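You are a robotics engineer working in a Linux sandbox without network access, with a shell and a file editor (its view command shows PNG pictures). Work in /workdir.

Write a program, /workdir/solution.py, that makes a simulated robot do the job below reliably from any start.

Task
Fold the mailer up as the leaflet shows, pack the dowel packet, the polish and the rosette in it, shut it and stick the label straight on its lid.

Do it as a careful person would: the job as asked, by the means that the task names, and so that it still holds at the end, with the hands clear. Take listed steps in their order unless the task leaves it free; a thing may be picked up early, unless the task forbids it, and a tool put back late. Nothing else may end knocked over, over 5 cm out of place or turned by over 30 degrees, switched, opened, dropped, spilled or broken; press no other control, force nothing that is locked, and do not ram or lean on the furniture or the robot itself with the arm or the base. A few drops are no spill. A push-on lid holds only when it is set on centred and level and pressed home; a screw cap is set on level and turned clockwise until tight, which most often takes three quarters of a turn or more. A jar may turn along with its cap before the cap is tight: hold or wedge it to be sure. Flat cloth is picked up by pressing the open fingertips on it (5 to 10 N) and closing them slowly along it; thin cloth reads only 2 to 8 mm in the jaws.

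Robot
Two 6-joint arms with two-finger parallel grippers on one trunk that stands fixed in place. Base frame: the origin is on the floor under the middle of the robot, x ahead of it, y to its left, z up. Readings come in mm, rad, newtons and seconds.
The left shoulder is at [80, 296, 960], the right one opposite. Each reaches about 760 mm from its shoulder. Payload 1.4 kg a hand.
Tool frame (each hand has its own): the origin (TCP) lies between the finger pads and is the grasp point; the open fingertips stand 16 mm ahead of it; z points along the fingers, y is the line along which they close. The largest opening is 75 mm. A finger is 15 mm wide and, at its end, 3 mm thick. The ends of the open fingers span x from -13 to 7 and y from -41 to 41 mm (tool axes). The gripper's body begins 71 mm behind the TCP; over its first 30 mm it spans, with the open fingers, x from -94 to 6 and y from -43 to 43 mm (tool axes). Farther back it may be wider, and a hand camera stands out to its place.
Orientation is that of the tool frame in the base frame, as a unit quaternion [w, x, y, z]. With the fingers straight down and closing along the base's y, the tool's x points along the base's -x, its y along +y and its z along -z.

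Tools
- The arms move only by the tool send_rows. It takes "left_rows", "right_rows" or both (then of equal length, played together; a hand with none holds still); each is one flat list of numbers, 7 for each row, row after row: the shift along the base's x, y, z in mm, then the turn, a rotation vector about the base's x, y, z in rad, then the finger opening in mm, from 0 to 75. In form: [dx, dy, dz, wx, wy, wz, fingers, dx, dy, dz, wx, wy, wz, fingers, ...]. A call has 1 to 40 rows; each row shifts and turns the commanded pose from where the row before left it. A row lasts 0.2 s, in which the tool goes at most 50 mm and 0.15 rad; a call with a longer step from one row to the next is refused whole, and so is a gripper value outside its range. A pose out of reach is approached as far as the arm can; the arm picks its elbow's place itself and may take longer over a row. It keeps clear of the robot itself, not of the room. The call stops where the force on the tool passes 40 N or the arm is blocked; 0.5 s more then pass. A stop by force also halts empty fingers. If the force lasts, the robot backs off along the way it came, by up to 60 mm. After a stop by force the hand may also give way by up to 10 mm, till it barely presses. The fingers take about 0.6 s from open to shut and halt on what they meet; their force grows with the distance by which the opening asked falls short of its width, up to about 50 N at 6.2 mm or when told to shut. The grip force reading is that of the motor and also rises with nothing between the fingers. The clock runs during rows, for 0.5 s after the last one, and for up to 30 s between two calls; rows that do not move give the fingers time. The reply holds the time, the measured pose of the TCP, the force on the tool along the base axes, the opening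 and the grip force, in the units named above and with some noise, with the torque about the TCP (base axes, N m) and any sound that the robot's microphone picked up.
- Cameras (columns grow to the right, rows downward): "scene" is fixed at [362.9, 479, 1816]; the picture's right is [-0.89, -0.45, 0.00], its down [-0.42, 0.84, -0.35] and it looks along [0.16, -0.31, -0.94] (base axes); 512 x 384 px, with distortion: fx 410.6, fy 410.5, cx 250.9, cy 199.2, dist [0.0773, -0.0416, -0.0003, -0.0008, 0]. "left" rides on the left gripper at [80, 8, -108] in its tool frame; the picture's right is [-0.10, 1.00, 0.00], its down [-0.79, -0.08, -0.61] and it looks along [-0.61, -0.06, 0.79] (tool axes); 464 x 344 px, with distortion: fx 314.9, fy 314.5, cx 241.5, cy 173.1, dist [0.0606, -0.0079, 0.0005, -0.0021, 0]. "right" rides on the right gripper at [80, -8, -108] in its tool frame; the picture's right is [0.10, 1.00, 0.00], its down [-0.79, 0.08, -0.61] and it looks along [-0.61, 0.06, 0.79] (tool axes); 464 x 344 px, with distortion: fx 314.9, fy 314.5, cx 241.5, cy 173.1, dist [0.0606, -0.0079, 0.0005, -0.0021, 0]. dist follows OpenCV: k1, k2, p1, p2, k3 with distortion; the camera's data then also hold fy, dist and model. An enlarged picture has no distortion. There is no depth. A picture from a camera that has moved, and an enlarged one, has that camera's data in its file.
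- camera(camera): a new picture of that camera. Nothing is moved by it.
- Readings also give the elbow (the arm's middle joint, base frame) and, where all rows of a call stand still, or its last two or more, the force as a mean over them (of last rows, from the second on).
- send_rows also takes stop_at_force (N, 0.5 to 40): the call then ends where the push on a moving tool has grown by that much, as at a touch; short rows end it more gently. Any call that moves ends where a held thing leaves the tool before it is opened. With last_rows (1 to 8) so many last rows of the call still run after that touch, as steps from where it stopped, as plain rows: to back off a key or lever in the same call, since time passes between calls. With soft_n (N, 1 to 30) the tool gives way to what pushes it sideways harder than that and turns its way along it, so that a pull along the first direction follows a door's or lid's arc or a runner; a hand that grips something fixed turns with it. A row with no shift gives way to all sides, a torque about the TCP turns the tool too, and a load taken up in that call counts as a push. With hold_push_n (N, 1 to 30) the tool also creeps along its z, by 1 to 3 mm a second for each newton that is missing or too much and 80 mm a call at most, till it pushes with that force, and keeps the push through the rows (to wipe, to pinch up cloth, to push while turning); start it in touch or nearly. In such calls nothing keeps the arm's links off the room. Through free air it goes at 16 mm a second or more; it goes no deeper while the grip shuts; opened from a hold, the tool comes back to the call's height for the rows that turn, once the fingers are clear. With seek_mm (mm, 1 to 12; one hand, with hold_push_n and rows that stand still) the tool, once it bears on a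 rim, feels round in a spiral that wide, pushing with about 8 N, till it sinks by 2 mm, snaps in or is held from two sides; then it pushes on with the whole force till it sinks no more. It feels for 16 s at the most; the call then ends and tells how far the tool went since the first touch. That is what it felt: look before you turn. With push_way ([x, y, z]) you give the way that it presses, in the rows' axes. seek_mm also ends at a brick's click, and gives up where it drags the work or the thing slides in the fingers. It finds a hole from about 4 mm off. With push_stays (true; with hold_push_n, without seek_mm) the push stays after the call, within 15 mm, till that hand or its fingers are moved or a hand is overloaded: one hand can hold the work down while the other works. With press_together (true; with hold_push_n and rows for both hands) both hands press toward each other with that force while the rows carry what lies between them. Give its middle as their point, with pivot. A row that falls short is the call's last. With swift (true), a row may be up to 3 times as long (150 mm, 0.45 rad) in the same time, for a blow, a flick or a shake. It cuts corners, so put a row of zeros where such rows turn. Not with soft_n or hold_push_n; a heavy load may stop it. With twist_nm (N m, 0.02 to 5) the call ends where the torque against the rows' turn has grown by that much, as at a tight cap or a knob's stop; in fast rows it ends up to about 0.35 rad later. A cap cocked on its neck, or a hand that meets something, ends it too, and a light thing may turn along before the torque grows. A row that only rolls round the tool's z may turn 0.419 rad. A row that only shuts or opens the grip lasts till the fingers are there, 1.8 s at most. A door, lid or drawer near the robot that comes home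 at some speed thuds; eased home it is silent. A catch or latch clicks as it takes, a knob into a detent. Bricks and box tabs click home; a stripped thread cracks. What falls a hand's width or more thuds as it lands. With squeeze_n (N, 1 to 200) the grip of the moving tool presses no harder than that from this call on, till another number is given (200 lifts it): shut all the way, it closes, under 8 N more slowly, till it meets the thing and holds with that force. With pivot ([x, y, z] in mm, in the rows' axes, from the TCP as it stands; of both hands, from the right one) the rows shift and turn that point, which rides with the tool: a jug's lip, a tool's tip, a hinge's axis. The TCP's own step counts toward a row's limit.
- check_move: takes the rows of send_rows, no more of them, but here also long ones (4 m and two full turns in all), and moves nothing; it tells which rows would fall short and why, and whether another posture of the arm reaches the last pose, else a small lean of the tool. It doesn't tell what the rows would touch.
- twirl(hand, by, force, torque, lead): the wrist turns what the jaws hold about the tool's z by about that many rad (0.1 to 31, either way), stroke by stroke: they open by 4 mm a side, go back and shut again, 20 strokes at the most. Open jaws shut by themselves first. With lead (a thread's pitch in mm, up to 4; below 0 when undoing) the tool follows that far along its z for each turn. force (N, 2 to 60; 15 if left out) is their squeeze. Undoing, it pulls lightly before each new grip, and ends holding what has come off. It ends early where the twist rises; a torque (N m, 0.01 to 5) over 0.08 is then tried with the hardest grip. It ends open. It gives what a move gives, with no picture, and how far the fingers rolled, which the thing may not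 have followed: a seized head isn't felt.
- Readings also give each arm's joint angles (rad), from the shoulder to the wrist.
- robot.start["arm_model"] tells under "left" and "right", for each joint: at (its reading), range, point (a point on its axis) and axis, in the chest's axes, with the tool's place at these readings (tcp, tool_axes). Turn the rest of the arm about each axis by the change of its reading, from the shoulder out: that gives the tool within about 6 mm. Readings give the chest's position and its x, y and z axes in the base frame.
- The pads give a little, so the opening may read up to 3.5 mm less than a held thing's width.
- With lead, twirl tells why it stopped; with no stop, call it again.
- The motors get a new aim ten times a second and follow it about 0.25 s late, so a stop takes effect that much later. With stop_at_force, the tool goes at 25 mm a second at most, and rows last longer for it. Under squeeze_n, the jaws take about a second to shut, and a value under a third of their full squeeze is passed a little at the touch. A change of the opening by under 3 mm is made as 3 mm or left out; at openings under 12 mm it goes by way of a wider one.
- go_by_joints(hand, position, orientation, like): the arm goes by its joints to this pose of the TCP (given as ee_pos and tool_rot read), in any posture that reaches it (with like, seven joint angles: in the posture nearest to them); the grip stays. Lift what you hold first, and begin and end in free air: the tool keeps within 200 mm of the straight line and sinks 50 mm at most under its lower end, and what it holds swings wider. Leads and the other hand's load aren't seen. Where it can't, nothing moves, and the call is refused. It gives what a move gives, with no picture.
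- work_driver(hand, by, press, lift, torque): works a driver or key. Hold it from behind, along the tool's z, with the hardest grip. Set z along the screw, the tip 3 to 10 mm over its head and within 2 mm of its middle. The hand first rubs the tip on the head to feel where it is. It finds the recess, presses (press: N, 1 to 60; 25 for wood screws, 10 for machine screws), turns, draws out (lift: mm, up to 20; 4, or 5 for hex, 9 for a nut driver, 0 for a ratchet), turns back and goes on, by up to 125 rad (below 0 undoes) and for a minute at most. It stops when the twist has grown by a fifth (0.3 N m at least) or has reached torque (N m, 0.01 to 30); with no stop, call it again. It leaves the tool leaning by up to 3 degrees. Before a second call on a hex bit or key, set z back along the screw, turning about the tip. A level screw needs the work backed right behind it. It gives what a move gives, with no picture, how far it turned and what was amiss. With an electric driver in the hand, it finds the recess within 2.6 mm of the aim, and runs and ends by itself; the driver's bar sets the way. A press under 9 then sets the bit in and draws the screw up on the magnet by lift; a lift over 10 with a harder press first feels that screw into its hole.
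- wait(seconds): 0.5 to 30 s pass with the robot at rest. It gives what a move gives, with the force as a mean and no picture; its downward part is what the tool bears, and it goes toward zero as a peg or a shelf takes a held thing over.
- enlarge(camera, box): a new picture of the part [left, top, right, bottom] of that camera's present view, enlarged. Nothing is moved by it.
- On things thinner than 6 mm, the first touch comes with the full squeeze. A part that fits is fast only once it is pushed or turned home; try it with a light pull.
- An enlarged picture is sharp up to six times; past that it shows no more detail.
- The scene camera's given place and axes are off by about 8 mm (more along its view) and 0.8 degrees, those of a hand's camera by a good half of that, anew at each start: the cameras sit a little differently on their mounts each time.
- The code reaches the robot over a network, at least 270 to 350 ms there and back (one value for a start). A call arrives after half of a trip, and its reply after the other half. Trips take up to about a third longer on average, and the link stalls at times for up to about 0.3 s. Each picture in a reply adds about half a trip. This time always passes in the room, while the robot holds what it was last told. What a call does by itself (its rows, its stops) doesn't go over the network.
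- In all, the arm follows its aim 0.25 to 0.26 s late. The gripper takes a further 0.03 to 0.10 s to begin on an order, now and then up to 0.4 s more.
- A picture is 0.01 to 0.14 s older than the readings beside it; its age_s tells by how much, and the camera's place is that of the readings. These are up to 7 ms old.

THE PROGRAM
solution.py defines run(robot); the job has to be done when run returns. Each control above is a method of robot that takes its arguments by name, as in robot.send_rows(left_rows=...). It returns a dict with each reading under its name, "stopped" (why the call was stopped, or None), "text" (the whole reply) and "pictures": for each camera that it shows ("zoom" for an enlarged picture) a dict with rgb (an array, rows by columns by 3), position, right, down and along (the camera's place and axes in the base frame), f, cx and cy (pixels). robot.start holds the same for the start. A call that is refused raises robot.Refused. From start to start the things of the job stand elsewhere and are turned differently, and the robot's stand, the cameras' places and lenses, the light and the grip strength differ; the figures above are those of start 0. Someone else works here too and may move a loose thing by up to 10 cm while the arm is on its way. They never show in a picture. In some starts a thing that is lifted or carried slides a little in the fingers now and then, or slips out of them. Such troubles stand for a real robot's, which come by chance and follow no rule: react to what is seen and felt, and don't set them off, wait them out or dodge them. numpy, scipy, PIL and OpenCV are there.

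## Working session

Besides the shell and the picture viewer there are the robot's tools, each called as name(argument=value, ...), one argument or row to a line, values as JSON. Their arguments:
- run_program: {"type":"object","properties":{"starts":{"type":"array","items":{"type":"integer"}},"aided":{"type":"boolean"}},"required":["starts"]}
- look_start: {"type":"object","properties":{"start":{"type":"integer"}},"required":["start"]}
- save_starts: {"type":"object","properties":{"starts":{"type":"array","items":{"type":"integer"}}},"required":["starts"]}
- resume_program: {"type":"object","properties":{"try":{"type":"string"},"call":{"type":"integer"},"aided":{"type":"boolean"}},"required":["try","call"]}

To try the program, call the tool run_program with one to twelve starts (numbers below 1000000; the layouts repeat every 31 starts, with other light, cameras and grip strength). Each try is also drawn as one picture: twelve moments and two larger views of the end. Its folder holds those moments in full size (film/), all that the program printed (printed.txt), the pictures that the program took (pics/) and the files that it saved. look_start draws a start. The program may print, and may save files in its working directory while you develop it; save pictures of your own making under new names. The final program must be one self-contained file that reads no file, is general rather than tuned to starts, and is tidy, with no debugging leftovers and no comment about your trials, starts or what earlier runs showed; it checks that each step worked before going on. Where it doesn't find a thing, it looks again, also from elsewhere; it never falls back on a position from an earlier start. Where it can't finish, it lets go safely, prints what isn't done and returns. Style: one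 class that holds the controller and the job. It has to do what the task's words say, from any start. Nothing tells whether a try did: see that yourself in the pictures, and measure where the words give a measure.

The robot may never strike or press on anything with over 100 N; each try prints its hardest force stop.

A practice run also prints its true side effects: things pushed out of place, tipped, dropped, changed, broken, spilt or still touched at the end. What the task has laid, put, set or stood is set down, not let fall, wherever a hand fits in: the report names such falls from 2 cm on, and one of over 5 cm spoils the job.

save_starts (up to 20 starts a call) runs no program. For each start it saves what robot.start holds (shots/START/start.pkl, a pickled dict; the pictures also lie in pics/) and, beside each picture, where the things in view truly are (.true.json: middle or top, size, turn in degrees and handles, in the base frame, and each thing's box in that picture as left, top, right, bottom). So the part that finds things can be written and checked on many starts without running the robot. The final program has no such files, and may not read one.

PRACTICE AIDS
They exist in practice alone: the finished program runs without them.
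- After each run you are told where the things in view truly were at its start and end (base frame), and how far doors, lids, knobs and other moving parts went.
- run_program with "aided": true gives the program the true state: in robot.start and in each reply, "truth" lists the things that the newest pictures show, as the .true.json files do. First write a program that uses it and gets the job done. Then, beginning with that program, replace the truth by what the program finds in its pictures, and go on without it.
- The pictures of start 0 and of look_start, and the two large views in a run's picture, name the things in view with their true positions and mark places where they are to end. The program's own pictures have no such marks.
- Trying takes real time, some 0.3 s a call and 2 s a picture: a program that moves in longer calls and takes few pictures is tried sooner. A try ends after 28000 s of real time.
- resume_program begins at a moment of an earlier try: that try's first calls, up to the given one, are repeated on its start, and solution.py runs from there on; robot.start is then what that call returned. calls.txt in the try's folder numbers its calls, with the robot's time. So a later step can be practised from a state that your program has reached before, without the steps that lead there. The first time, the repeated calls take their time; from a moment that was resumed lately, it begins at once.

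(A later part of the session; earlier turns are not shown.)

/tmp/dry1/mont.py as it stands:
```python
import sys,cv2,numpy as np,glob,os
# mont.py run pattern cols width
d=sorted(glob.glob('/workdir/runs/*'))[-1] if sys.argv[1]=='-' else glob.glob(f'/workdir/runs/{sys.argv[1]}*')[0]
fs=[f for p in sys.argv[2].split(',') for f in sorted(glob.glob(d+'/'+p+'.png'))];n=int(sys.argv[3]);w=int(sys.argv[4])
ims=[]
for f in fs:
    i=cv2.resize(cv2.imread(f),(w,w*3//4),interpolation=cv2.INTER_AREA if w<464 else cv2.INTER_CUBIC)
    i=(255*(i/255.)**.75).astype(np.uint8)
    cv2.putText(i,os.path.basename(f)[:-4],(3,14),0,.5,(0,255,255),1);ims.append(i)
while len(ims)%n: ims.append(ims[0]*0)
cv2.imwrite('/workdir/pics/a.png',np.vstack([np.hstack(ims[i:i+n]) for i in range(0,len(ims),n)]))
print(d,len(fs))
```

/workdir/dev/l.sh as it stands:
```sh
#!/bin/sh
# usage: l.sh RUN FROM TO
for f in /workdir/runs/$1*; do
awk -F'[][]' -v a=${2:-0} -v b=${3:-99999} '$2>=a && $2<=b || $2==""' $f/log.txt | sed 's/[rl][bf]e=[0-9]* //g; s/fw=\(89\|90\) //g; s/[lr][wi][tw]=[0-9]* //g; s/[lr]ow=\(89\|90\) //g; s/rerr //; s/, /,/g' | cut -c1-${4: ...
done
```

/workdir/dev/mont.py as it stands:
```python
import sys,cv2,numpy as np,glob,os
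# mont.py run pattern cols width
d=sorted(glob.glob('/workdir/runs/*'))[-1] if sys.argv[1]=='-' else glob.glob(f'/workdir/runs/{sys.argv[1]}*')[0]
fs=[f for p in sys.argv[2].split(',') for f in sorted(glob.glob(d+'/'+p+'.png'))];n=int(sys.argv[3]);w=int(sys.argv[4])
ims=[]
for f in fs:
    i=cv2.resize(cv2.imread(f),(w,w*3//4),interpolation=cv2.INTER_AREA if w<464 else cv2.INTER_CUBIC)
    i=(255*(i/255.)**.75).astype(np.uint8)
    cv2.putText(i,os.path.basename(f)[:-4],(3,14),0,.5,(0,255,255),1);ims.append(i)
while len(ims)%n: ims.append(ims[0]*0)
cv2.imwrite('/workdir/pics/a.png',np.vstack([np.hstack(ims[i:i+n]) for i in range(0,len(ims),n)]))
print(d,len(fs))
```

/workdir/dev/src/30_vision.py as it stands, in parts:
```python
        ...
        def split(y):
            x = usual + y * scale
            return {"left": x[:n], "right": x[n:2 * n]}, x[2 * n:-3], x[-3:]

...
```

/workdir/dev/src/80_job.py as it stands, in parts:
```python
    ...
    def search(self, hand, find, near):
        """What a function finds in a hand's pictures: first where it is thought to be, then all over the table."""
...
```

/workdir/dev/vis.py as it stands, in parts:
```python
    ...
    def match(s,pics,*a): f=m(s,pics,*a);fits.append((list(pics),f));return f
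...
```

```bash
cd /workdir/dev; ./l.sh 102_start61 251 300 200 | grep -v "refine\|match"; echo; ./l.sh 102_start65 304 350 200 | grep -v "refine\|match" | grep -v "File\|~~\|\^\^"; grep -h STOPPED ../runs/102_*/log.txt | sed 's/^\[[0-9]*\] //; s/row [0-9]*/row N/' | cut -c1-150 | sort | uniq -c
```

```text
[251] seen [501.1,236.5,-29.6] fw=20 bw=85 l=5 lbe=-10 rbe=-12 | true l=15 lbe=-2 lw=0 t=-5 (([503.0,244.0,743.0],-29.0),([501.0,241.0,741.0],-29.0)) 0.9
[251] MARK relocated t 864.5
[251] fold raise the front wall 10.3
[251] plan right (0.0,75,(45,45),0,-1) 10.3 [-125.2,11.1,6.4] [0.4,-0.3,-0.9] [-0.5,-0.9,0.0] 36.0 21.7
[255] hold l tipM [-129.2,6.6,3.4] err [-4.1,-4.5,-3.0] 1.7 F [-1.7,-0.0,24.9] g 35.9
[262] [20] plan [0.  0.  0.1] extra [0. 0. 0.] r tipM [-72.8,-94.7,1.9] err [2.2,-1.7,-0.6] 0.3 F [0.3,-2.1,0.8] g 0.0
[263] [27] plan [0.  0.4 0.8] extra [-0.1  0.5 -0.3] r tipM [-74.1,-92.0,6.4] err [0.9,-0.7,-3.4] 0.6 F [1.4,-1.3,-1.1] g 0.0
[264] STOPPED stopped in row 5 (right hand): the arm was blocked (hand on something outside); the commanded pose is now the measured one
[265] [37] plan [0.  1.3 1.7] extra [-0.3 -0.4  0.6] r tipM [-73.3,-90.0,12.3] err [0.6,-0.3,-0.5] 0.1 F [0.5,-0.6,-1.7] g 0.0
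[266] STOPPED stopped in row 6 (right hand): the arm was blocked (hand on something outside); the commanded pose is now the measured one
[267] [37] plan [0.  1.3 1.7] extra [-0.7 -1.4  1.8] r tipM [-72.8,-90.0,14.2] err [0.3,-0.8,-0.9] 0.2 F [-0.1,-0.9,-1.2] g 0.0
[268] STOPPED stopped in row 7 (right hand): the arm was blocked (hand on something outside); the commanded pose is now the measured one
[269] [48] plan [0.  2.4 2.2] extra [-0.9 -1.7  2.3] r tipM [-72.1,-88.3,19.4] err [0.6,-1.5,-1.4] 0.4 F [-0.3,-0.4,-1.5] g 0.0
[270] STOPPED stopped in row 6 (right hand): the arm was blocked (hand on something outside); the commanded pose is now the measured one
[271] [48] plan [0.  2.4 2.2] extra [-1.1 -1.3  2.5] r tipM [-71.4,-86.9,22.4] err [0.8,-2.1,-2.1] 0.6 F [0.5,-0.3,-2.0] g 0.0
[272] peek fw=38 bw=77 l=14 lbe=-2 lw=0 | in ([505.0,245.0,743.0],-29.0)
[276] MARK done t 940.7
[278] seen [502.6,237.6,-29.1] fw=26 bw=85 l=4 lbe=-10 rbe=-13 | true lbe=-2 lw=0 t=-5 (([504.0,245.0,743.0],-29.0),([503.0,242.0,741.0],-29.0)) 1.5
[278] MARK raise the front wall t 946.6
[278] fold raise the front wall 10.8
[278] plan right (0.0,75,(45,45),0,1) 10.8 [-125.2,11.1,6.4] [0.4,-0.3,-0.9] [-0.5,-0.9,0.0] 36.0 21.7
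[283] hold l tipM [-130.2,5.1,2.4] err [-5.1,-6.0,-4.0] 1.5 F [-0.9,0.0,23.1] g 36.0
[286] unmoved? 225.9 279 [1.1,-0.6,-0.0]
[290] [26] plan [0.  0.  0.1] extra [0. 0. 0.] r tipM [-73.9,-93.1,7.3] err [1.1,-1.4,-1.5] 0.3 F [0.2,-2.3,1.0] g 0.0
[291] [34] plan [0.  0.5 0.7] extra [-0.1  0.2 -0. ] r tipM [-73.0,-92.5,9.0] err [2.0,-3.6,-7.1] 1.0 F [1.0,-1.4,-1.0] g 0.0
[292] STOPPED stopped in row 5 (right hand): the arm was blocked (hand on something outside); the commanded pose is now the measured one
[293] [44] plan [0.  1.4 1.4] extra [-0.3 -0.1  0.8] r tipM [-72.7,-90.0,14.7] err [0.0,-0.9,-1.0] 0.2 F [0.4,0.0,-0.9] g 0.0
[294] STOPPED stopped in row 6 (right hand): the arm was blocked (hand on something outside); the commanded pose is now the measured one
[295] [44] plan [0.  1.4 1.4] extra [-0.5 -0.2  1.6] r tipM [-72.4,-89.8,16.1] err [0.2,-1.0,-1.4] 0.3 F [-0.1,-0.7,-1.4] g 0.0
[296] peek fw=34 bw=77 l=14 lbe=-2 lw=0 | in ([505.0,246.0,743.0],-29.0)
[299] MARK done t 1009.3
  File "/workdir/dev/wrap.py",line 88,in go_on
    s.persist(step);s.mark('STEP '+name)
    ~~~~~~~~~^^^^^^
  File "/workdir/dev/job.py",line 2766,in persist
    if not step():
           ~~~~^^
  File "/workdir/dev/job.py",line 2628,in fold_tray
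    return self.fold_once(self.next_folds)
           ~~~~~~~~~~~~~~^^^^^^^^^^^^^^^^^
  File "/workdir/dev/job.py",line 2614,in fold_once
    self.begin(name)
    ~~~~~~~~~~^^^^^^
  File "/workdir/dev/wrap.py",line 97,in begin
                                          ^^^^^^^^^^^^^^^^^^^^^^^^^^^^^^^^^
TimeoutError: tries raise the front wall


[304] seen [467.0,261.1,-24.9] fw=9 bw=74 l=19 | true low=0 lbe=-4 l=16 t=1 (([459.0,265.0,743.0],-25.0),([457.0,262.0,741.0],-25.0)) 0.7
[304] MARK relocated t 992.8
[304] fold raise the front wall 4.3
[304] plan right (1.5,75,(45,45),15,-1) 4.3 [-131.7,6.2,5.2] [0.7,-0.1,-0.7] [-0.7,-0.2,-0.6] 0.0 22.0
[308] hold l tipM [-137.8,1.3,1.4] err [-6.1,-4.9,-3.8] 1.4 F [-2.5,-0.5,25.1] g 0.0
[316] [9] plan [0.  0.  0.1] extra [0. 0. 0.] r tipM [-74.6,-99.9,1.2] err [0.4,-6.7,-2.6] 1.5 F [-0.1,-8.1,6.9] g 0.0
[317] [16] plan [0.  0.3 1.2] extra [-0.   2.4 -1.5] r tipM [-73.9,-99.1,3.8] err [1.1,-5.8,-0.1] 1.2 F [0.1,-5.0,0.4] g 0.0
[318] [26] plan [0.  1.2 2.5] extra [-0.   2.5 -1.7] r tipM [-74.3,-99.0,2.6] err [0.7,-7.1,-5.3] 1.4 F [0.2,-9.6,2.0] g 0.0
[319] STOPPED stopped in row 5 (right hand): the arm was blocked; the commanded pose is now the measured one
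[320] [36] plan [0.  1.9 2.6] extra [-0.1  2.6 -1.5] r tipM [-73.5,-100.2,3.5] err [0.2,-0.2,-0.3] 0.0 F [-0.2,-0.2,0.3] g 0.0
[321] peek fw=10 bw=75 lbe=-4 l=16 | in ([460.0,265.0,743.0],-24.0)
[325] MARK done t 1055.5
[330] seen [466.2,261.0,-24.5] fw=10 bw=74 l=19 | true fw=10 bw=75 l=16 t=1 (([458.0,265.0,743.0],-24.0),([457.0,262.0,742.0],-24.0)) 2.4
[330] MARK raise the front wall t 1071.4
[330] fold raise the front wall 4.7
[330] plan right (1.5,75,(45,45),15,-1) 4.7 [-131.7,6.2,5.2] [0.7,-0.1,-0.7] [-0.7,-0.2,-0.6] 0.0 22.0
[336] hold l tipM [-136.7,-0.8,1.8] err [-5.0,-7.0,-3.5] 1.9 F [-2.5,0.3,25.4] g 0.0
[343] [10] plan [0.  0.  0.1] extra [0. 0. 0.] r tipM [-74.4,-100.0,1.1] err [0.6,-6.7,-2.7] 1.6 F [-0.6,-9.7,7.2] g 0.0
[344] [17] plan [0.  0.3 1.1] extra [-0.   2.4 -1.5] r tipM [-73.9,-99.1,3.3] err [1.1,-5.8,-0.6] 1.4 F [1.5,-7.4,2.1] g 0.0
[345] [27] plan [0.  1.2 2.4] extra [-0.   2.5 -1.7] r tipM [-74.1,-99.2,2.4] err [0.9,-7.5,-6.3] 1.5 F [-0.0,-10.6,2.6] g 0.0
[346] STOPPED stopped in row 5 (right hand): the arm was blocked; the commanded pose is now the measured one
[347] [37] plan [0.  1.9 2.6] extra [-0.1  2.6 -1.5] r tipM [-73.1,-100.6,2.3] err [0.3,-0.3,-0.4] 0.1 F [-0.4,-0.1,0.2] g 0.0
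[348] peek fw=11 bw=75 low=0 lbe=-4 l=16 | in ([459.0,266.0,743.0],-24.0)
    s.persist(step);s.mark('STEP '+name)
    if not step():
    return self.fold_once(self.next_folds)
    self.begin(name)
TimeoutError: tries raise the front wall

      1 STOPPED stopped in row N (left hand): the arm was blocked; the commanded pose is now the measured one
      1 STOPPED stopped in row N (left hand): the force on the tool passed its limit at 40 N (the readings are from after the stop); the commanded pose is now
      8 STOPPED stopped in row N (left hand): the held thing left the tool; the commanded pose is now the measured one
     42 STOPPED stopped in row N (right hand): the arm was blocked (hand on something outside); the commanded pose is now the measured one
      7 STOPPED stopped in row N (right hand): the arm was blocked; the commanded pose is now the measured one
      1 STOPPED stopped in row N (right hand): the force on the tool passed its limit at 40 N (the readings are from after the stop); the commanded pose is no
      3 STOPPED stopped in row N (right hand): the held thing left the tool; the commanded pose is now the measured one
```

```bash
cd /workdir/dev; awk '/def move/,0' src/20_arm.py | head -150
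```

```text
    def move(self, hand, *stops, step=15.0, exact=None, rest=0, **options):
        """Go through some stops; tells whether nothing stopped the hand."""
        before, error, plan = self.joints(hand), self.error(hand), self.track(hand, self.trace(hand, stops, step))
        free = self.play(hand, plan + plan[-1:] * (1 if exact else rest), **options)
        return free and (not exact or self.error(hand) < error + 11 and self.settle(hand, before, exact))

    def error(self, hand):
        (p, R), (goal, axes) = self.pose(hand), self.goal(hand)
        return np.linalg.norm(np.r_[p - goal, 50 * log(R @ axes.T)])

    def settle(self, hand, before, exact):
        """Correct a move till the tips are within so many mm of their goal; if they are held up, take that back."""
        friction, doubt, shift = self.friction[hand], self.doubt[hand].copy(), 0
        for again in (True, True, True, False):
            command = self.command[hand]
            self.learn_friction(hand, before)
            before, shift = self.joints(hand), shift + command - self.command[hand]
            if self.error(hand) < (exact if again else exact + 3):
                return True
            if not again:
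                self.friction[hand], self.doubt[hand], self.command[hand] = friction, doubt, self.command[hand] + shift
            if not self.play(hand, self.track(hand, [(self.aim[hand], self.grip[hand], None)])):
                break
        self.note("NOT SETTLED", hand, self.error(hand))
        return False

    def map_room(self, without=None):
        """Work out how far each place over the table is from all that stands on it, but for the mailer."""
        groups = [thing["points"] for name, thing in self.things.items() if name != without]
        index = np.round((np.concatenate([self.clutter, self.feeder, *groups]) - GRID[0, 0]) / (2 * CELL)).astype(int)
        free = np.ones((*GRID[::2, ::2].shape[:2], 64), bool)
        free[tuple(index[((index >= 0) & (index < free.shape)).all(1)].T)] = free[-1, -1, -1] = False
        self.room = 2 * CELL * distance_transform_edt(free).astype(np.float32) - 2

    def clearance(self, points, stand=STAND[0]):
        """How far points are from the robot's stand and from the things on the table."""
        x, y, z = np.moveaxis(points, -1, 0)
        plate = np.hypot(np.maximum(x - stand, 0), np.maximum(z - 865, 0))
        feet = np.hypot(np.maximum(np.hypot(x - 60, np.abs(y) - 300) - 76, 0), np.maximum(z - 985, 0))
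        index = np.moveaxis(points - GRID[0, 0], -1, 0) / (2 * CELL)
        return np.min([plate, feet, map_coordinates(self.room, index, order=1, mode="nearest")], 0)

    def gaps(self, balls, card=None, place=None, other=None, touch=0.0):
        """Each ball's distance from the table, the card, the robot's body, the other things and the other arm."""
        gap = np.hypot(np.maximum(balls[..., 2] - TABLE, 0), np.maximum(self.edge - balls[..., 0], 0))
        if card is not None:
            M, origin = box_frame(place)
            gap = np.minimum(gap, card.query((balls - origin) @ M, distance_upper_bound=100)[0] - CARD / 2)
        gap += touch
        gap[..., :UPPER_ARM] = np.minimum(gap[..., :UPPER_ARM], self.clearance(balls[..., :UPPER_ARM, :]))
        if other is not None:
            gap = np.minimum(gap, (cdist(balls.reshape(-1, 3), other) - RADII).min(1).reshape(gap.shape))
        return gap - RADII

    def surroundings(self, hand):
        other = self.balls(OTHER[hand], self.links(OTHER[hand]), self.width(OTHER[hand]))
        card = None if self.place is None else cKDTree(card_points(self.angles))
        return card, self.place, other

    def free_route(self, hand, goal, opening, load, wanted):
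        """Postures that lead to a goal round whatever is in the way: two trees grow toward each other."""
        start, around = self.aim[hand], self.surroundings(hand)
        low, high = self.chain[hand]["range"].T + [[0.1], [-0.1]]
        low[2] += 0.45

        def spare(q):
            return self.gaps(self.balls(hand, q, opening), *around) - load * (np.arange(len(RADII)) < 2)

        def advance(a, b):
            q = line(a, b, 0.035)
            needs = [np.minimum(gap + 40 * np.abs(q - end).max(1)[:, None], margin) for end, gap in ends]
            blocked = (spare(q) < np.minimum(*needs)).any(1)
            return np.r_[[a], q][blocked.argmax() * 3 // 4] if blocked.any() else b

        def backed(q, scatter):
            _, R, J = self.true_pose(hand, q)
            shift = self.rng.random(2) @ [Z, -R[:, 2]] + self.rng.normal(0, 0.25, 3)
            return q + scatter * np.clip(np.linalg.solve(J, np.r_[70 * shift, self.rng.normal(0, 0.06, 3)]), -0.6, 0.6)

        ends, trees = [(end, spare(end) - 1.5) for end in (start, goal)], ([[start]], [[goal]])
        for i in range(900):
            margin = np.interp(i, (100, 500), (wanted, 11))
            if i % 4 < 2:
                tree = trees[1 - i % 2]
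                target = backed(tree[self.rng.integers(len(tree))][-1], min(i, 1))
            else:
                target = start + (goal - start) * self.rng.random() + self.rng.normal((0, -0.4, 0, 0.25, 0, 0), 0.3)
            target, halves = np.clip(target, low, high), []
            for tree in trees[::1 if i % 2 else -1]:
                route = min(tree, key=lambda route: np.abs(route[-1] - target).sum())
                halves.append(route + [advance(route[-1], target)])
                target = halves[-1][-1]
                if np.abs(target - route[-1]).max() > 0.02:
                    tree.append(halves[-1])
            if np.array_equal(halves[0][-1], halves[1][-1]):
                route, short = (halves[0] + halves[1][-2::-1])[::1 if i % 2 else -1], [start]
                while len(route) > 1:
                    skip = next((n for n in range(len(route) - 1, 1, -1) if advance(route[0], route[n]) is route[n]), 1)
                    route = route[skip:]
                    short.append(route[0])
                return short
        raise Failure(f"the {hand} arm finds no free way")

    def travel(self, hand, goal, opening=None, load=0.0):
        """Go by the joints through free air; a load reaches that far round the fingertips."""
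        opening = self.grip[hand] if opening is None else opening
        for margin in (25, 45, 60):
            route = self.free_route(hand, goal, opening, load, margin)
            self.away = [other for other in self.away if other != hand] + [hand]
            path = [(q, opening, None) for a, b in zip(route, route[1:]) for q in line(a, b, 0.075)]
            plan, before = self.track(hand, path), self.joints(hand)
            empty = self.width(hand) < self.grip[hand] + 3
            if self.play(hand, plan + plan[-1:], **dict(squeeze_n=200) if empty else {}):
                return self.learn_friction(hand, before, 25)
        raise Failure(f"the {hand} arm met something on its way")

    def go(self, hand, tip, R, opening=None, load=0.0):
        self.travel(hand, self.inverse(hand, tip, R), opening, load)

    def parking(self, hand):
        """The pose out to the side in which an arm first leaves the scene camera a free view of the table."""
        eye, zone = self.scene_pose()[0], GRID[::8, ::8].reshape(-1, 3)
        sights = unit(zone[(np.abs(zone[:, :2] - (450, 0)) < (260, 540)).all(1)] - eye)
        for angle in (63, 80, 97, 114):
            R = turn(Z, -angle * SIDES[hand])
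            pose = self.chain[hand]["foot"] + 270 * R[:, 0], R @ DOWN
            balls = self.balls(hand, self.solve(hand, *pose)[0], 75) - eye
            if (np.linalg.norm(cross(sights[:, None], balls), axis=-1) < RADII + 15).any(1).mean() < 0.03:
                break
        return pose

    def park(self, *hands):
        """Take these hands aside, the one that moved last first."""
        for hand in [hand for hand in self.away[::-1] if hand in hands]:
            try:
                self.go(hand, *self.parking(hand))
            except Failure:
                tip, R = self.pose(hand)
                self.move(hand, (tip + 35 * (Z - R[:, 2]),), step=8)
                self.go(hand, *self.parking(hand))
            self.away.remove(hand)
            self.fix[hand][6:9] -= self.corrected[hand]
            self.corrected[hand] = 0 * Z
```

```bash
cd /workdir/dev; for d in ../runs/10[0-2]_*; do awk -v n=$(basename $d) '/ fold /{f=$0} /something outside/{c[f]++} END{for(k in c) print n, c[k], k}' $d/log.txt | cut -c1-90; done; ls ../runs | wc -l; grep -l "something outside" ../runs/*/log.txt | wc -l; python3 mont.py 102_start53 'p0245s,p0235r' 2 600; cp ../pics/a.png ../pics/b.png; python3 mont.py 102_start61 'p0272s,p0296s' 2 600
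```

```text
100_start37 2 [230] fold raise the back wall 10.7
100_start37 1 [196] fold raise the back wall 8.9
100_start54 1 [79] fold lift the lid 8.0
100_start59 1 [133] fold raise the back wall -3.9
100_start74 1 [168] fold raise the back wall 1.3
101_start36 1 [313] fold raise the front wall 4.7
101_start37 1 [135] fold raise the back wall 1.1
101_start54 2 [295] fold raise the back wall -8.4
101_start65 1 [104] fold lift the lid 8.9
101_start74 1 [79] fold lift the lid 9.0
102_start37 1 [80] fold lift the lid 7.3
102_start53 4 [339] fold raise the front wall 9.6
102_start53 2 [290] fold raise the front wall 6.3
102_start53 6 [257] fold raise the front wall 7.0
102_start53 2 [228] fold raise the front wall 6.2
102_start53 4 [312] fold raise the front wall 8.0
102_start54 1 [523] fold crease the left outer wall 2.0
102_start54 1 [261] fold raise the front wall 6.9
102_start54 1 [320] fold turn in the left back ear -5.6
102_start59 1 [77] fold lift the lid 8.1
102_start59 1 [169] fold raise the back wall 6.5
102_start61 2 [278] fold raise the front wall 10.8
102_start61 2 [325] fold raise the front wall 10.2
102_start61 2 [346] fold raise the front wall 10.4
102_start61 4 [251] fold raise the front wall 10.3
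102_start61 2 [301] fold raise the front wall 12.2
102_start66 2 [282] fold turn in the left back ear -1.8
102_start69 2 [570] fold roll the left outer wall 7.7
102_start71 1 [351] fold turn in the left back ear 8.2
102_start71 1 [588] fold roll the left outer wall 8.9
177
31
/workdir/runs/102_start53 2
/workdir/runs/102_start61 2
```

View /workdir/pics/b.png

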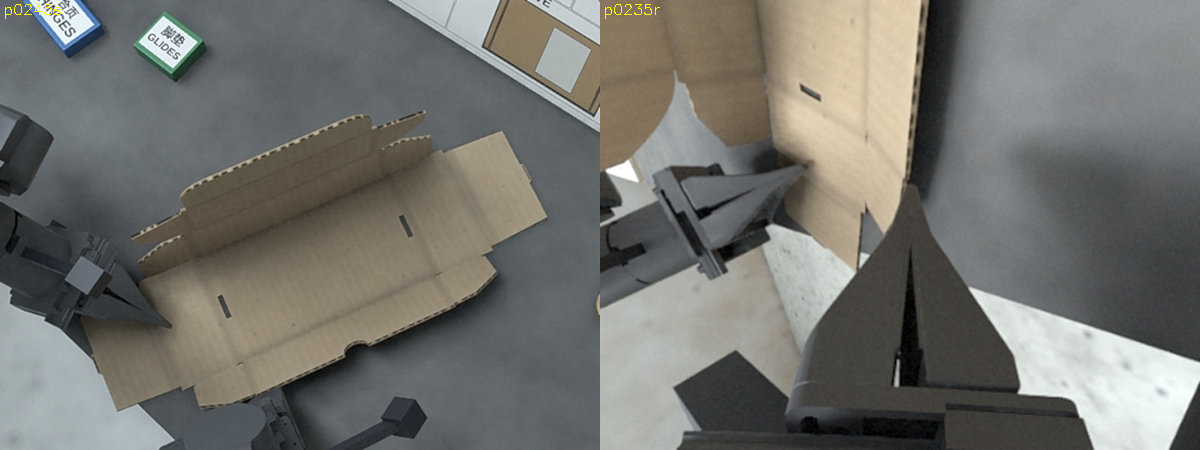

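```bash
cd /workdir/dev; ls ../runs/102_start53 | grep -v "^p0\|^st_"; sed -n 238,246p ../runs/102_start53/calls.txt | cut -c1-400; awk '/def trace/,/def move/' src/20_arm.py; awk '/def track/,/def play/' src/20_arm.py | head -5
```

```text
calls.txt
film.png
log.txt
printed.txt
solution.py
238 835.2 s send_rows
239 837.1 s send_rows
240 839.0 s send_rows
241 841.4 s send_rows
242 844.1 s send_rows
243 846.7 s send_rows
244 849.4 s send_rows
245 849.8 s enlarge
246 852.9 s send_rows
    def trace(self, hand, stops, step):
        """Joint path along straight lines through stops of (tip, axes, opening, force); None keeps a value."""
        q, grip, path = self.aim[hand], self.grip[hand], []
        p0, R0 = self.goal(hand)
        for stop in stops:
            p1, R1, opening, force = (*stop, None, None, None)[:4]
            p1, R1 = p0 if p1 is None else p1, R0 if R1 is None else R1
            start, grip = grip, grip if opening is None else float(opening)
            spin = log(R1 @ R0.T)
            n = int(max(np.linalg.norm(p1 - p0) / step, np.linalg.norm(spin) / min(0.12, step / 100),
                        abs(grip - start) / (2 * step))) + 1
            for u in (np.arange(n) + 1) / n:
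                q = self.inverse(hand, p0 + (p1 - p0) * u, exp(spin * u) @ R0, q)
                path.append((q, start + (grip - start) * u, force))
            p0, R0 = p1, R1
        return path

    def move(self, hand, *stops, step=15.0, exact=None, rest=0, **options):
    def track(self, hand, path):
        """Commands that take the joints along (angles, opening, force), ahead of their friction, and ease out."""
        plan, last, at = [], self.command[hand], self.links(hand)
        lead = np.clip((last - at) / (self.friction[hand] * self.burden(hand, at) + PLAY), -1, 1)
        for q, grip, force in path:
```

```bash
cd /workdir/dev; awk '/def track/,/def trace/' src/20_arm.py; grep -n "def burden" -A8 src/20_arm.py; grep -n "def links" -A6 src/20_arm.py; grep -n "def learn_friction" -A26 src/20_arm.py
```

```text
    def track(self, hand, path):
        """Commands that take the joints along (angles, opening, force), ahead of their friction, and ease out."""
        plan, last, at = [], self.command[hand], self.links(hand)
        lead = np.clip((last - at) / (self.friction[hand] * self.burden(hand, at) + PLAY), -1, 1)
        for q, grip, force in path:
            friction, moves = self.friction[hand] * self.burden(hand, q), np.abs(q - at) > DEADBAND
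            self.way[hand] = np.where(moves, np.sign(q - at), self.way[hand])
            lead, at = np.where(moves, self.way[hand], lead), np.where(moves, q, at)
            steps = [at + lead * (friction + PLAY)]
            if force is not None:
                J = self.true_pose(hand, q)[2][:3]
                give = J.T @ force / STIFFNESS
                give += np.where(np.abs(q - self.aim[hand]) > 4e-4, lead, np.tanh(give / 0.005)) * (friction + PLAY)
                steps = [q + give * MOST_LAG / max(np.linalg.norm(J @ give), MOST_LAG)]
            if not plan and np.abs(steps[0] - q + self.aim[hand] - last).max() > 0.01:
                steps.insert(0, steps[0] - q + self.aim[hand])
            for step in steps:
                (p0, R0), (p1, R1) = self.forward(hand, last)[:2], self.forward(hand, step)[:2]
                n = int(max(np.linalg.norm(p1 - p0) / 46, np.linalg.norm(log(R1 @ R0.T)) / 0.135)) + 1
                plan += [(last + (step - last) * (i + 1) / n, grip) for i in range(n)]
                last = step
            self.aim[hand] = q
        before = plan[-2][0] if len(plan) > 1 else self.command[hand]
        return plan[:-1] + [(before + share * (last - before), plan[-1][1]) for share in (0.55, 0.85, 1, 1)]

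    def learn_friction(self, hand, before, most=np.inf):
        """After a move through free air, the joints' lags show their friction and where the command truly stands.

        If the hand ends more than so many mm off its goal, it is the command that is in doubt."""
        if np.linalg.norm(self.pose(hand)[0] - self.goal(hand)[0]) > most:
            self.doubt[hand][:6, :6] += np.diag((10 * DOUBT[:6]) ** 2)
        q, way = self.joints(hand), self.way[hand]
        burden, inverse = way * self.burden(hand, q), np.linalg.inv(self.true_pose(hand, q)[2])
        surplus = self.command[hand] - q - burden * self.friction[hand]
        k = (np.abs(q - before) > 0.002) | (way * surplus > 0)
        H, P = np.c_[inverse, np.diag(burden)][k], self.doubt[hand] + np.diag(DRIFT ** 2)
        noise = inverse[k] * (DOUBT[:6] / 3) ** 2 @ inverse[k].T + 0.0025 ** 2 * np.eye(k.sum())
        gain = P @ H.T @ np.linalg.inv(H @ P @ H.T + noise)
        change = gain @ surplus[k]
        self.command[hand], self.doubt[hand] = self.command[hand] - inverse @ change[:6], P - gain @ H @ P
        self.friction[hand] = np.clip(self.friction[hand] + change[6:], 0.4 * FRICTION, 2 * FRICTION)

    def trace(self, hand, stops, step):
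185:    def burden(self, hand, q):
186-        """How the joints' friction scales with the weight that they bear in a posture."""
187-        return np.r_[1, (0.05, 0.6, 0.85) + np.abs(levers(*self.forward(hand, q))) / (400, 700, 330), 1, 1]
188-
189-    def track(self, hand, path):
190-        """Commands that take the joints along (angles, opening, force), ahead of their friction, and ease out."""
191-        plan, last, at = [], self.command[hand], self.links(hand)
192-        lead = np.clip((last - at) / (self.friction[hand] * self.burden(hand, at) + PLAY), -1, 1)
193-        for q, grip, force in path:
129:    def links(self, hand):
130-        return self.joints(hand) - PLAY * self.way[hand]
131-
132-    def pose(self, hand):
133-        return self.true_pose(hand, self.links(hand))[:2]
134-
135-    def goal(self, hand):
214:    def learn_friction(self, hand, before, most=np.inf):
215-        """After a move through free air, the joints' lags show their friction and where the command truly stands.
216-
217-        If the hand ends more than so many mm off its goal, it is the command that is in doubt."""
218-        if np.linalg.norm(self.pose(hand)[0] - self.goal(hand)[0]) > most:
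219-            self.doubt[hand][:6, :6] += np.diag((10 * DOUBT[:6]) ** 2)
220-        q, way = self.joints(hand), self.way[hand]
221-        burden, inverse = way * self.burden(hand, q), np.linalg.inv(self.true_pose(hand, q)[2])
222-        surplus = self.command[hand] - q - burden * self.friction[hand]
223-        k = (np.abs(q - before) > 0.002) | (way * surplus > 0)
224-        H, P = np.c_[inverse, np.diag(burden)][k], self.doubt[hand] + np.diag(DRIFT ** 2)
225-        noise = inverse[k] * (DOUBT[:6] / 3) ** 2 @ inverse[k].T + 0.0025 ** 2 * np.eye(k.sum())
226-        gain = P @ H.T @ np.linalg.inv(H @ P @ H.T + noise)
227-        change = gain @ surplus[k]
228-        self.command[hand], self.doubt[hand] = self.command[hand] - inverse @ change[:6], P - gain @ H @ P
229-        self.friction[hand] = np.clip(self.friction[hand] + change[6:], 0.4 * FRICTION, 2 * FRICTION)
230-
231-    def trace(self, hand, stops, step):
232-        """Joint path along straight lines through stops of (tip, axes, opening, force); None keeps a value."""
233-        q, grip, path = self.aim[hand], self.grip[hand], []
234-        p0, R0 = self.goal(hand)
235-        for stop in stops:
236-            p1, R1, opening, force = (*stop, None, None, None)[:4]
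237-            p1, R1 = p0 if p1 is None else p1, R0 if R1 is None else R1
238-            start, grip = grip, grip if opening is None else float(opening)
239-            spin = log(R1 @ R0.T)
240-            n = int(max(np.linalg.norm(p1 - p0) / step, np.linalg.norm(spin) / min(0.12, step / 100),
```

```bash
cd /workdir/dev; cat > /tmp/b1.py <<'E'
import re,glob,numpy as np
rows=[]
for f in sorted(glob.glob('/workdir/runs/10[0-2]_*/log.txt')):
    fold='';prev=None;stop=None
    for l in open(f):
        m=re.match(r'\[(\d+)\] fold (.*) [-\d.]+$',l)
        if m: fold=m[2];prev=None
        if 'STOPPED' in l: stop=l
        m=re.match(r'\[(\d+)\] (\[.*?\]) plan \[(.*?)\] extra \[(.*?)\].* ([lr]) tipM \[(.*?)\] err \[(.*?)\] rerr (\S+) F \[(.*?)\]',l)
        if m:
            A=lambda s:np.array(s.replace(',',' ').split(),float)
            cur=dict(n=int(m[1]),F=A(m[3])+A(m[4]),tip=A(m[6]),err=A(m[7]),R=A(m[9]),stop=stop and ('outside' in stop,'blocked' in stop,re.search(r'row (\d+)',stop)[1]),run=f.split('/')[-2],fold=fold,a=m[2])
            if prev: rows.append((prev,cur))
            prev=cur;stop=None
        elif 'tipM' in l: stop=None
import sys
print('blocked')
for p,c in rows:
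    if c['stop'] and c['stop'][1] and not p['stop']: print(c['run'],c['n'],c['fold'][:26],c['a'],c['stop'],'F',p['F'].round(1),'->',c['F'].round(1),'moved',(c['tip']-p['tip']).round(1),'read',p['R'],'err',p['err'])
print('free, little motion, most force')
fr=[(p,c) for p,c in rows if not c['stop'] and np.linalg.norm(c['tip']-p['tip'])<5 and np.linalg.norm(c['err'])>4]
for p,c in sorted(fr,key=lambda pc:-np.linalg.norm(pc[1]['F']))[:22]: print(c['run'],c['n'],c['fold'][:26],c['a'],'F',p['F'].round(1),'->',c['F'].round(1),'moved',(c['tip']-p['tip']).round(1),'read',c['R'],'err',c['err'])
print('free, most up')
for p,c in sorted([x for x in rows if not x[1]['stop']],key=lambda pc:pc[1]['R'][2])[:10]: print(c['run'],c['n'],c['fold'][:26],c['a'],'F',p['F'].round(1),'->',c['F'].round(1),'moved',(c['tip']-p['tip']).round(1),'read',c['R'],'err',c['err'])
E
python3 /tmp/b1.py | sed 's/  */ /g; s/_start/_/' | cut -c1-190
```

```text
blocked
101_36 333 raise the front wall [84] (True, True, '6') F [-0.6 2.5 1.9] -> [-0.3 4.7 1. ] moved [ 2.7 -6. -4.5] read [ 0.4 -7.9 1.1] err [ 0.1 -11.1 -8.9]
102_36 302 turn in the left front ear [70, 82] (False, True, '6') F [0.5 1.4 0.5] -> [1.2 2.7 0.1] moved [ 1.2 -3.5 0.8] read [-2.4 -6.7 0. ] err [ -6.9 -13.5 -4.2]
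102_51 788 roll the right outer wall [89, 58, 0] (False, True, '5') F [-2. 0. 0.] -> [-1.9 -0.7 1.4] moved [ 4.7 1.3 -2.6] read [ 3.6 0. -2.2] err [ 9.5 1.1 -14.1]
102_53 242 raise the front wall [47] (True, True, '5') F [-0.2 0.7 2.4] -> [-0.7 0.2 4.2] moved [ 0.4 -0.7 1.8] read [ 0.1 -0.4 -3.6] err [ 1.4 1.7 -1.5]
102_53 273 raise the front wall [41] (True, True, '5') F [0.1 0.7 0.4] -> [-0.4 0.4 2.5] moved [0.9 2.3 5.3] read [-0.4 -1.5 -1.8] err [ 1. -2.4 -5.8]
102_53 303 raise the front wall [57] (True, True, '5') F [-0.3 1. 2.1] -> [-0.5 1.7 3.2] moved [0.6 2.4 0.9] read [ 0.6 -2. -2.2] err [ 1.7 -0.5 -2.8]
102_53 326 raise the front wall [46] (True, True, '5') F [0. 0.6 0.6] -> [-0.4 1. 2.1] moved [0.9 4.5 6.5] read [-0.5 -1.2 -1.7] err [ 1.2 -3.4 -5.7]
102_53 355 raise the front wall [46] (True, True, '5') F [0.2 0.9 0.4] -> [-0.1 1.2 1.9] moved [0.6 4.7 6.7] read [ 0.7 -1.1 -1.3] err [ 0.3 -3.1 -5.8]
102_54 279 raise the front wall [86] (True, True, '6') F [-0.2 2.6 1.9] -> [-0.2 4.7 1.2] moved [ 1. -5.5 -4.5] read [ 0.2 -8.8 1.3] err [ 0.2 -10.8 -9.6]
102_61 265 raise the front wall [37] (True, True, '5') F [-0.1 0.9 0.5] -> [-0.3 0.9 2.3] moved [0.8 2. 5.9] read [ 1.4 -1.3 -1.1] err [ 0.9 -0.7 -3.4]
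102_61 293 raise the front wall [44] (True, True, '5') F [-0.1 0.7 0.7] -> [-0.3 1.3 2.2] moved [0.3 2.5 5.7] read [ 1. -1.4 -1. ] err [ 2. -3.6 -7.1]
102_61 316 raise the front wall [42] (True, True, '5') F [-0.1 0.8 0.5] -> [-0.3 1. 2. ] moved [0.6 1.4 3.9] read [ 0.7 -0.9 -2.6] err [ 1.5 -2.4 -5.1]
102_61 338 raise the front wall [44] (True, True, '5') F [-0.2 0.9 0.5] -> [-0.4 1.6 1.9] moved [0.4 2.1 5.5] read [ 0.9 -1.4 -1.6] err [ 2.5 -3.6 -6.5]
102_61 359 raise the front wall [42] (True, True, '5') F [-0.2 0.6 0.7] -> [-0.3 0.9 2.2] moved [0.5 2.1 5.5] read [ 1.2 -1.2 -1.2] err [ 2.3 -3. -6.9]
102_65 320 raise the front wall [36] (False, True, '5') F [0. 3.7 0.8] -> [-0.1 4.5 1.1] moved [ 0.8 -1.2 0.9] read [ 0.2 -9.6 2. ] err [ 0.7 -7.1 -5.3]
102_65 347 raise the front wall [37] (False, True, '5') F [0. 3.7 0.7] -> [-0.1 4.5 1.1] moved [ 1. -1.4 -0.1] read [ -0. -10.6 2.6] err [ 0.9 -7.5 -6.3]
102_65 375 raise the front wall [38] (False, True, '5') F [0. 3.7 0.7] -> [-0.1 4.7 1.1] moved [ 0.8 -1.4 0.3] read [ 0.8 -6.3 -1.3] err [ 1.4 -6.8 -6.2]
102_65 399 raise the front wall [38] (False, True, '5') F [0. 3.8 0.7] -> [-0.1 4.7 1.2] moved [ 1.1 -1.1 1.3] read [ 0.4 -8.1 -1.5] err [ 0.6 -6.4 -6.4]
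free, little motion, most force
102_69 818 fold the tuck [92] F [ 0. 0.3 -8.8] -> [ 0. 0.4 -9. ] moved [ 0.2 -0.1 0.6] read [-0.1 5.4 5.3] err [-4.5 13.3 6.1]
102_69 819 fold the tuck [92] F [ 0. 0.4 -9. ] -> [ 0. 0.4 -9. ] moved [ 1.9 -0.1 0. ] read [-1.3 4.6 5.8] err [-2.6 13.6 6.1]
102_54 1038 press the lid home [91] F [-0. 0.2 -9. ] -> [-0.1 0.2 -9. ] moved [-0.5 -0.3 0. ] read [ 0.4 2.5 20.9] err [-0.6 -0.8 12.6]
102_54 1053 press the lid home [91] F [-0.1 0.3 -7. ] -> [-0.1 0.2 -9. ] moved [-0.1 -0.2 -0.5] read [-0.3 1.6 23.5] err [-0.4 -0.9 12.6]
102_54 1054 press the lid home [91] F [-0.1 0.2 -9. ] -> [-0.1 0.2 -9. ] moved [-0.2 -0.1 0. ] read [ 0.3 2.2 21. ] err [-0.6 -1. 12.6]
102_54 1037 press the lid home [91] F [ 0. 0.3 -7. ] -> [-0. 0.2 -9. ] moved [ 0.5 -0.1 -0.4] read [-0.6 2.2 22.2] err [-0.1 -0.6 12.6]
102_69 821 fold the tuck [107] F [ 0. 2.7 -8.5] -> [ 0. 2.8 -8.5] moved [-0.3 0.2 -1.1] read [0.1 1.1 9.1] err [-3. 18.3 11. ]
102_69 822 fold the tuck [107] F [ 0. 2.8 -8.5] -> [ 0. 2.7 -8.5] moved [ 0.1 0.1 -0.3] read [0.8 1.6 9.3] err [-3. 18.5 10.7]
102_69 817 fold the tuck [92] F [ 0. 0.2 -8.2] -> [ 0. 0.3 -8.8] moved [ 0.4 0. -1.6] read [0.3 2.9 9. ] err [-4.6 13.8 5.4]
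102_69 815 fold the tuck [76] F [ 0. -1.8 -6.9] -> [ 0. -1.9 -7.5] moved [ 0.1 -0.2 0.4] read [-0.4 3.8 6.3] err [-3.8 7.8 3.6]
102_54 897 fold the tuck [122] F [ 0. 3.5 -5.9] -> [ 0. 3.8 -6.2] moved [ 0.1 3.1 -3.3] read [ 1.8 -2.2 5.6] err [1.4 8.1 4. ]
102_69 814 fold the tuck [76] F [ 0. -1.7 -6.3] -> [ 0. -1.8 -6.9] moved [-1. -0.3 -1.1] read [ 0.3 1.2 10.2] err [-3.9 8. 3.2]
102_54 1052 press the lid home [89] F [-0. 0.3 -6.2] -> [-0.1 0.3 -7. ] moved [-0.6 -0.5 -0.2] read [-0.4 0.6 16.5] err [-0.3 -0.8 10. ]
102_54 1036 press the lid home [89] F [ 0.1 0.3 -5.8] -> [ 0. 0.3 -7. ] moved [-0.1 -0.1 -0.1] read [-0.2 -0. 15.3] err [-0.6 -0.6 9.7]
102_54 896 fold the tuck [122] F [ 0. 1.9 -6.6] -> [ 0. 3.5 -5.9] moved [-0.3 2.8 -1.8] read [ 0.4 -1.3 6.3] err [ 0.7 10.3 7.4]
102_69 813 fold the tuck [76] F [ 0. -1.5 -5.2] -> [ 0. -1.7 -6.3] moved [-0.9 2.3 -4.3] read [-1.3 1. 9.8] err [-2.8 8.3 4.3]
102_54 1051 press the lid home [87] F [-0.1 0.1 -3.8] -> [-0. 0.3 -6.2] moved [ 0.9 0.3 -0.3] read [-0.7 0.5 13.9] err [ 0.3 -0.6 7.2]
102_69 252 raise the front wall [93] F [-0.7 6.1 -0.3] -> [-0.7 6. 0.6] moved [0.7 0. 0.2] read [ 1.1 -5.2 -5. ] err [ -2.1 -7. -11.9]
102_69 1030 put the tuck in [84, 95] F [ 0. -0.6 -3. ] -> [ 0.1 -0.2 -6. ] moved [ 0. -0.9 -0.7] read [-1.5 -1.8 14.9] err [-3.5 16.9 16.8]
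102_65 430 raise the front wall [84] F [-1.3 5.6 0.2] -> [-1.3 5.8 -0.4] moved [-0.5 4.2 -2. ] read [ 0.8 -9. 1. ] err [ 0.1 -5.7 -6.7]
102_54 892 fold the tuck [76] F [ 0. -3. -4.9] -> [ 0. -1.6 -5.7] moved [-0.6 1.4 1. ] read [0.9 2.4 7.9] err [1.5 7.9 9.7]
102_54 1018 put the tuck in [91, 90] F [ 0. -1. -2.7] -> [ 0.6 0.2 -5.8] moved [-0.1 0.3 -0.4] read [-2.3 -2.3 12.2] err [-1.3 3.6 8.3]
free, most up
102_66 266 raise the front wall [58] F [-0.3 1.2 3.6] -> [-0.4 1. 3.8] moved [-0.2 2.6 3. ] read [ 1.1 -0.8 -5.6] err [ 0.4 -4.3 -6.3]
102_54 274 raise the front wall [51] F [-0.2 -0.2 2.9] -> [-0.2 0.2 4.1] moved [-0.1 5.3 7.4] read [ 0.5 -0.9 -5. ] err [-0.1 0.2 -1.9]
102_66 267 raise the front wall [70] F [-0.4 1. 3.8] -> [-0.5 1.5 3.7] moved [-0.6 6. 5.6] read [ 1.1 -3.8 -5. ] err [-0.2 -5.9 -5.3]
102_69 252 raise the front wall [93] F [-0.7 6.1 -0.3] -> [-0.7 6. 0.6] moved [0.7 0. 0.2] read [ 1.1 -5.2 -5. ] err [ -2.1 -7. -11.9]
102_71 250 raise the front wall [85] F [-0.7 1.4 3.3] -> [-0.6 2.1 3. ] moved [2.9 3.5 1.1] read [ 0.6 -5.2 -4.9] err [ 1.6 -10.7 -9.2]
101_37 189 raise the front wall [59] F [-0.1 1.7 2.9] -> [-0.2 1.4 2.9] moved [0. 2.6 2.4] read [-0.2 -2.5 -4.7] err [-0.6 -2. -5.5]
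101_36 328 raise the front wall [49] F [-0.4 0. 2.8] -> [-0.7 0.6 3.8] moved [-0.1 5.8 7.2] read [ 1.1 -0.7 -4.6] err [ 0.8 0.9 -0.5]
102_65 434 raise the front wall [110] F [-1. 5.6 0. ] -> [-0.9 5.7 -0.1] moved [4.8 4.4 3.4] read [ 0.1 -6.2 -4.6] err [ 5.5 -7.7 -11.6]
102_71 247 raise the front wall [50] F [0. 0.9 2.2] -> [-0.2 1.6 3.4] moved [0.1 7.3 8.5] read [ 1.5 -0.8 -4.6] err [-0.8 2.8 -2. ]
102_71 251 raise the front wall [85] F [-0.6 2.1 3. ] -> [-0.7 3.3 3.2] moved [0.6 2.6 1.4] read [ 0.2 -4.7 -4.6] err [ 2.2 -8. -7.8]
```

```bash
cd /workdir/dev; awk '/def play/,/def learn_friction/' src/20_arm.py | head -42; ./l.sh 102_start37 270 312 190 | grep -v "extra \[\|File\|~~\|\^\^\|rubbed\| spy "
```

```text
    def play(self, hand, plan, **options):
        """Send a list of (commanded joint angles, opening); tells whether the hand got to its end."""
        for first in range(0, len(plan), 40):
            commands, openings = zip((self.command[hand], None), *plan[first:first + 40])
            poses = [self.forward(hand, command)[:2] for command in commands]
            rows = [float(value) for (p0, R0), (p1, R1), opening in zip(poses, poses[1:], openings[1:])
                    for value in (*(p1 - p0), *log(R1 @ R0.T), opening)]
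            reply = self.call("send_rows", **{hand + "_rows": rows}, **options)
            self.command[hand], self.grip[hand] = commands[-1], openings[-1]
            if reply["stopped"]:
                # A stop makes both arms slack, so one that was pressing has to press again.
                other = OTHER[hand]
                command, aim = self.command[other], self.aim[other]
                self.resync(hand)
                self.resync(other)
                if np.abs(command - aim).max() > 0.07:
                    self.aim[other] = aim
                    self.play(other, [(q, self.grip[other]) for q in np.linspace(self.command[other], command, 10)[1:]])
                return False
            if short := re.search(r"out of reach.*?row (\d+).*?short by ([\d.]+) mm", reply["text"]):
                row = int(short[1])
                share = min(float(short[2]) / (np.linalg.norm(poses[row][0] - poses[row - 1][0]) + 0.1), 1)
                self.resync(hand)
                self.command[hand] = commands[row] + (commands[row - 1] - commands[row]) * share
                return False
        return True

    def resync(self, hand):
        self.command[hand], self.aim[hand] = self.joints(hand), self.links(hand)
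        self.doubt[hand][:6, :6] += np.diag((4 * DOUBT[:6]) ** 2)

    def burden(self, hand, q):
        """How the joints' friction scales with the weight that they bear in a posture."""
        return np.r_[1, (0.05, 0.6, 0.85) + np.abs(levers(*self.forward(hand, q))) / (400, 700, 330), 1, 1]

    def track(self, hand, path):
        """Commands that take the joints along (angles, opening, force), ahead of their friction, and ease out."""
        plan, last, at = [], self.command[hand], self.links(hand)
        lead = np.clip((last - at) / (self.friction[hand] * self.burden(hand, at) + PLAY), -1, 1)
        for q, grip, force in path:
            friction, moves = self.friction[hand] * self.burden(hand, q), np.abs(q - at) > DEADBAND
            self.way[hand] = np.where(moves, np.sign(q - at), self.way[hand])
[270] peek fw=64 bw=79 l=21 t=0 | in ([550.0,162.0,743.0],5.0)
[273] MARK done t 837.1
[279] match 1 83.5 376.5 []
[279] seen [557.6,160.7,5.4] fw=65 bw=81 l=20 row=4 | true  (([550.0,161.0,743.0],5.0),([550.0,157.0,741.0],5.0)) 2.2
[279] MARK turn in the left front ear t 843.0
[279] fold turn in the left back ear None
[279] fold turn in the right back ear None
[279] fold turn in the right front ear None
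[280] best 105.8 6 40
[280] target [422.6,85.7,102.9] 109.8 ('right',14,[423.0,86.0,103.0],[-24.0,-70.0,35.0])
[282] refine right [-1.2,1.9,-0.7] 110.6 152
[286] slid r tipM [-20.2,-72.5,40.7] err [4.1,-2.6,5.5] 1.1 F [-3.2,0.0,0.2] g 2.4
[287] slid r tipM [-20.0,-73.2,39.9] err [4.3,-3.3,4.7] 0.9 F [-2.6,2.2,0.6] g 2.4
[288] slid r tipM [-21.8,-74.6,39.8] err [2.6,-4.7,4.6] 0.9 F [-0.9,3.3,0.6] g 2.4
[289] slid r tipM [-22.9,-74.1,39.5] err [1.4,-4.2,4.3] 0.9 F [-0.3,3.7,0.6] g 2.4
[297] match 1 65.7 279.2 ['left front ear','right back ear','left wing']
[299] match 2 60.1 55.0 []
[299] seen [447.5,91.0,282.7] fw=72 bw=81 l=21 lw=95 row=2 | true fw=81 row=0 bw=73 l=20 t=0 (([435.0,86.0,743.0],103.0),([439.0,87.0,741.0],103.0)) 9.6
[299] target [422.6,85.7,102.9] 109.8 ('left',23,[432.0,106.0,448.0],[-30.0,-65.0,35.0])
[301] refine left [0.4,1.1,-0.1] 6.7 99
[302] unmoved? 5.9 197 [-0.3,-1.8,0.3]
[302] FAILURE the mailer has been moved ['fold_tray','fold_once','relocate','slide','refine','check_unmoved']
[308] match 1 56.9 250.8 []
[308] seen [526.9,72.8,288.9] fw=71 bw=80 l=23 lw=94 row=2 | true  (([514.0,67.0,747.0],109.0),([518.0,68.0,745.0],109.0)) 4.4
[308] Traceback (most recent call last):
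    s.persist(step);s.mark('STEP '+name)
    self.check()
    if s.truth.get('mailer lid',{}).get('now',0)>65 and not s.packed: raise TimeoutError('lid overbent')
TimeoutError: lid overbent
```

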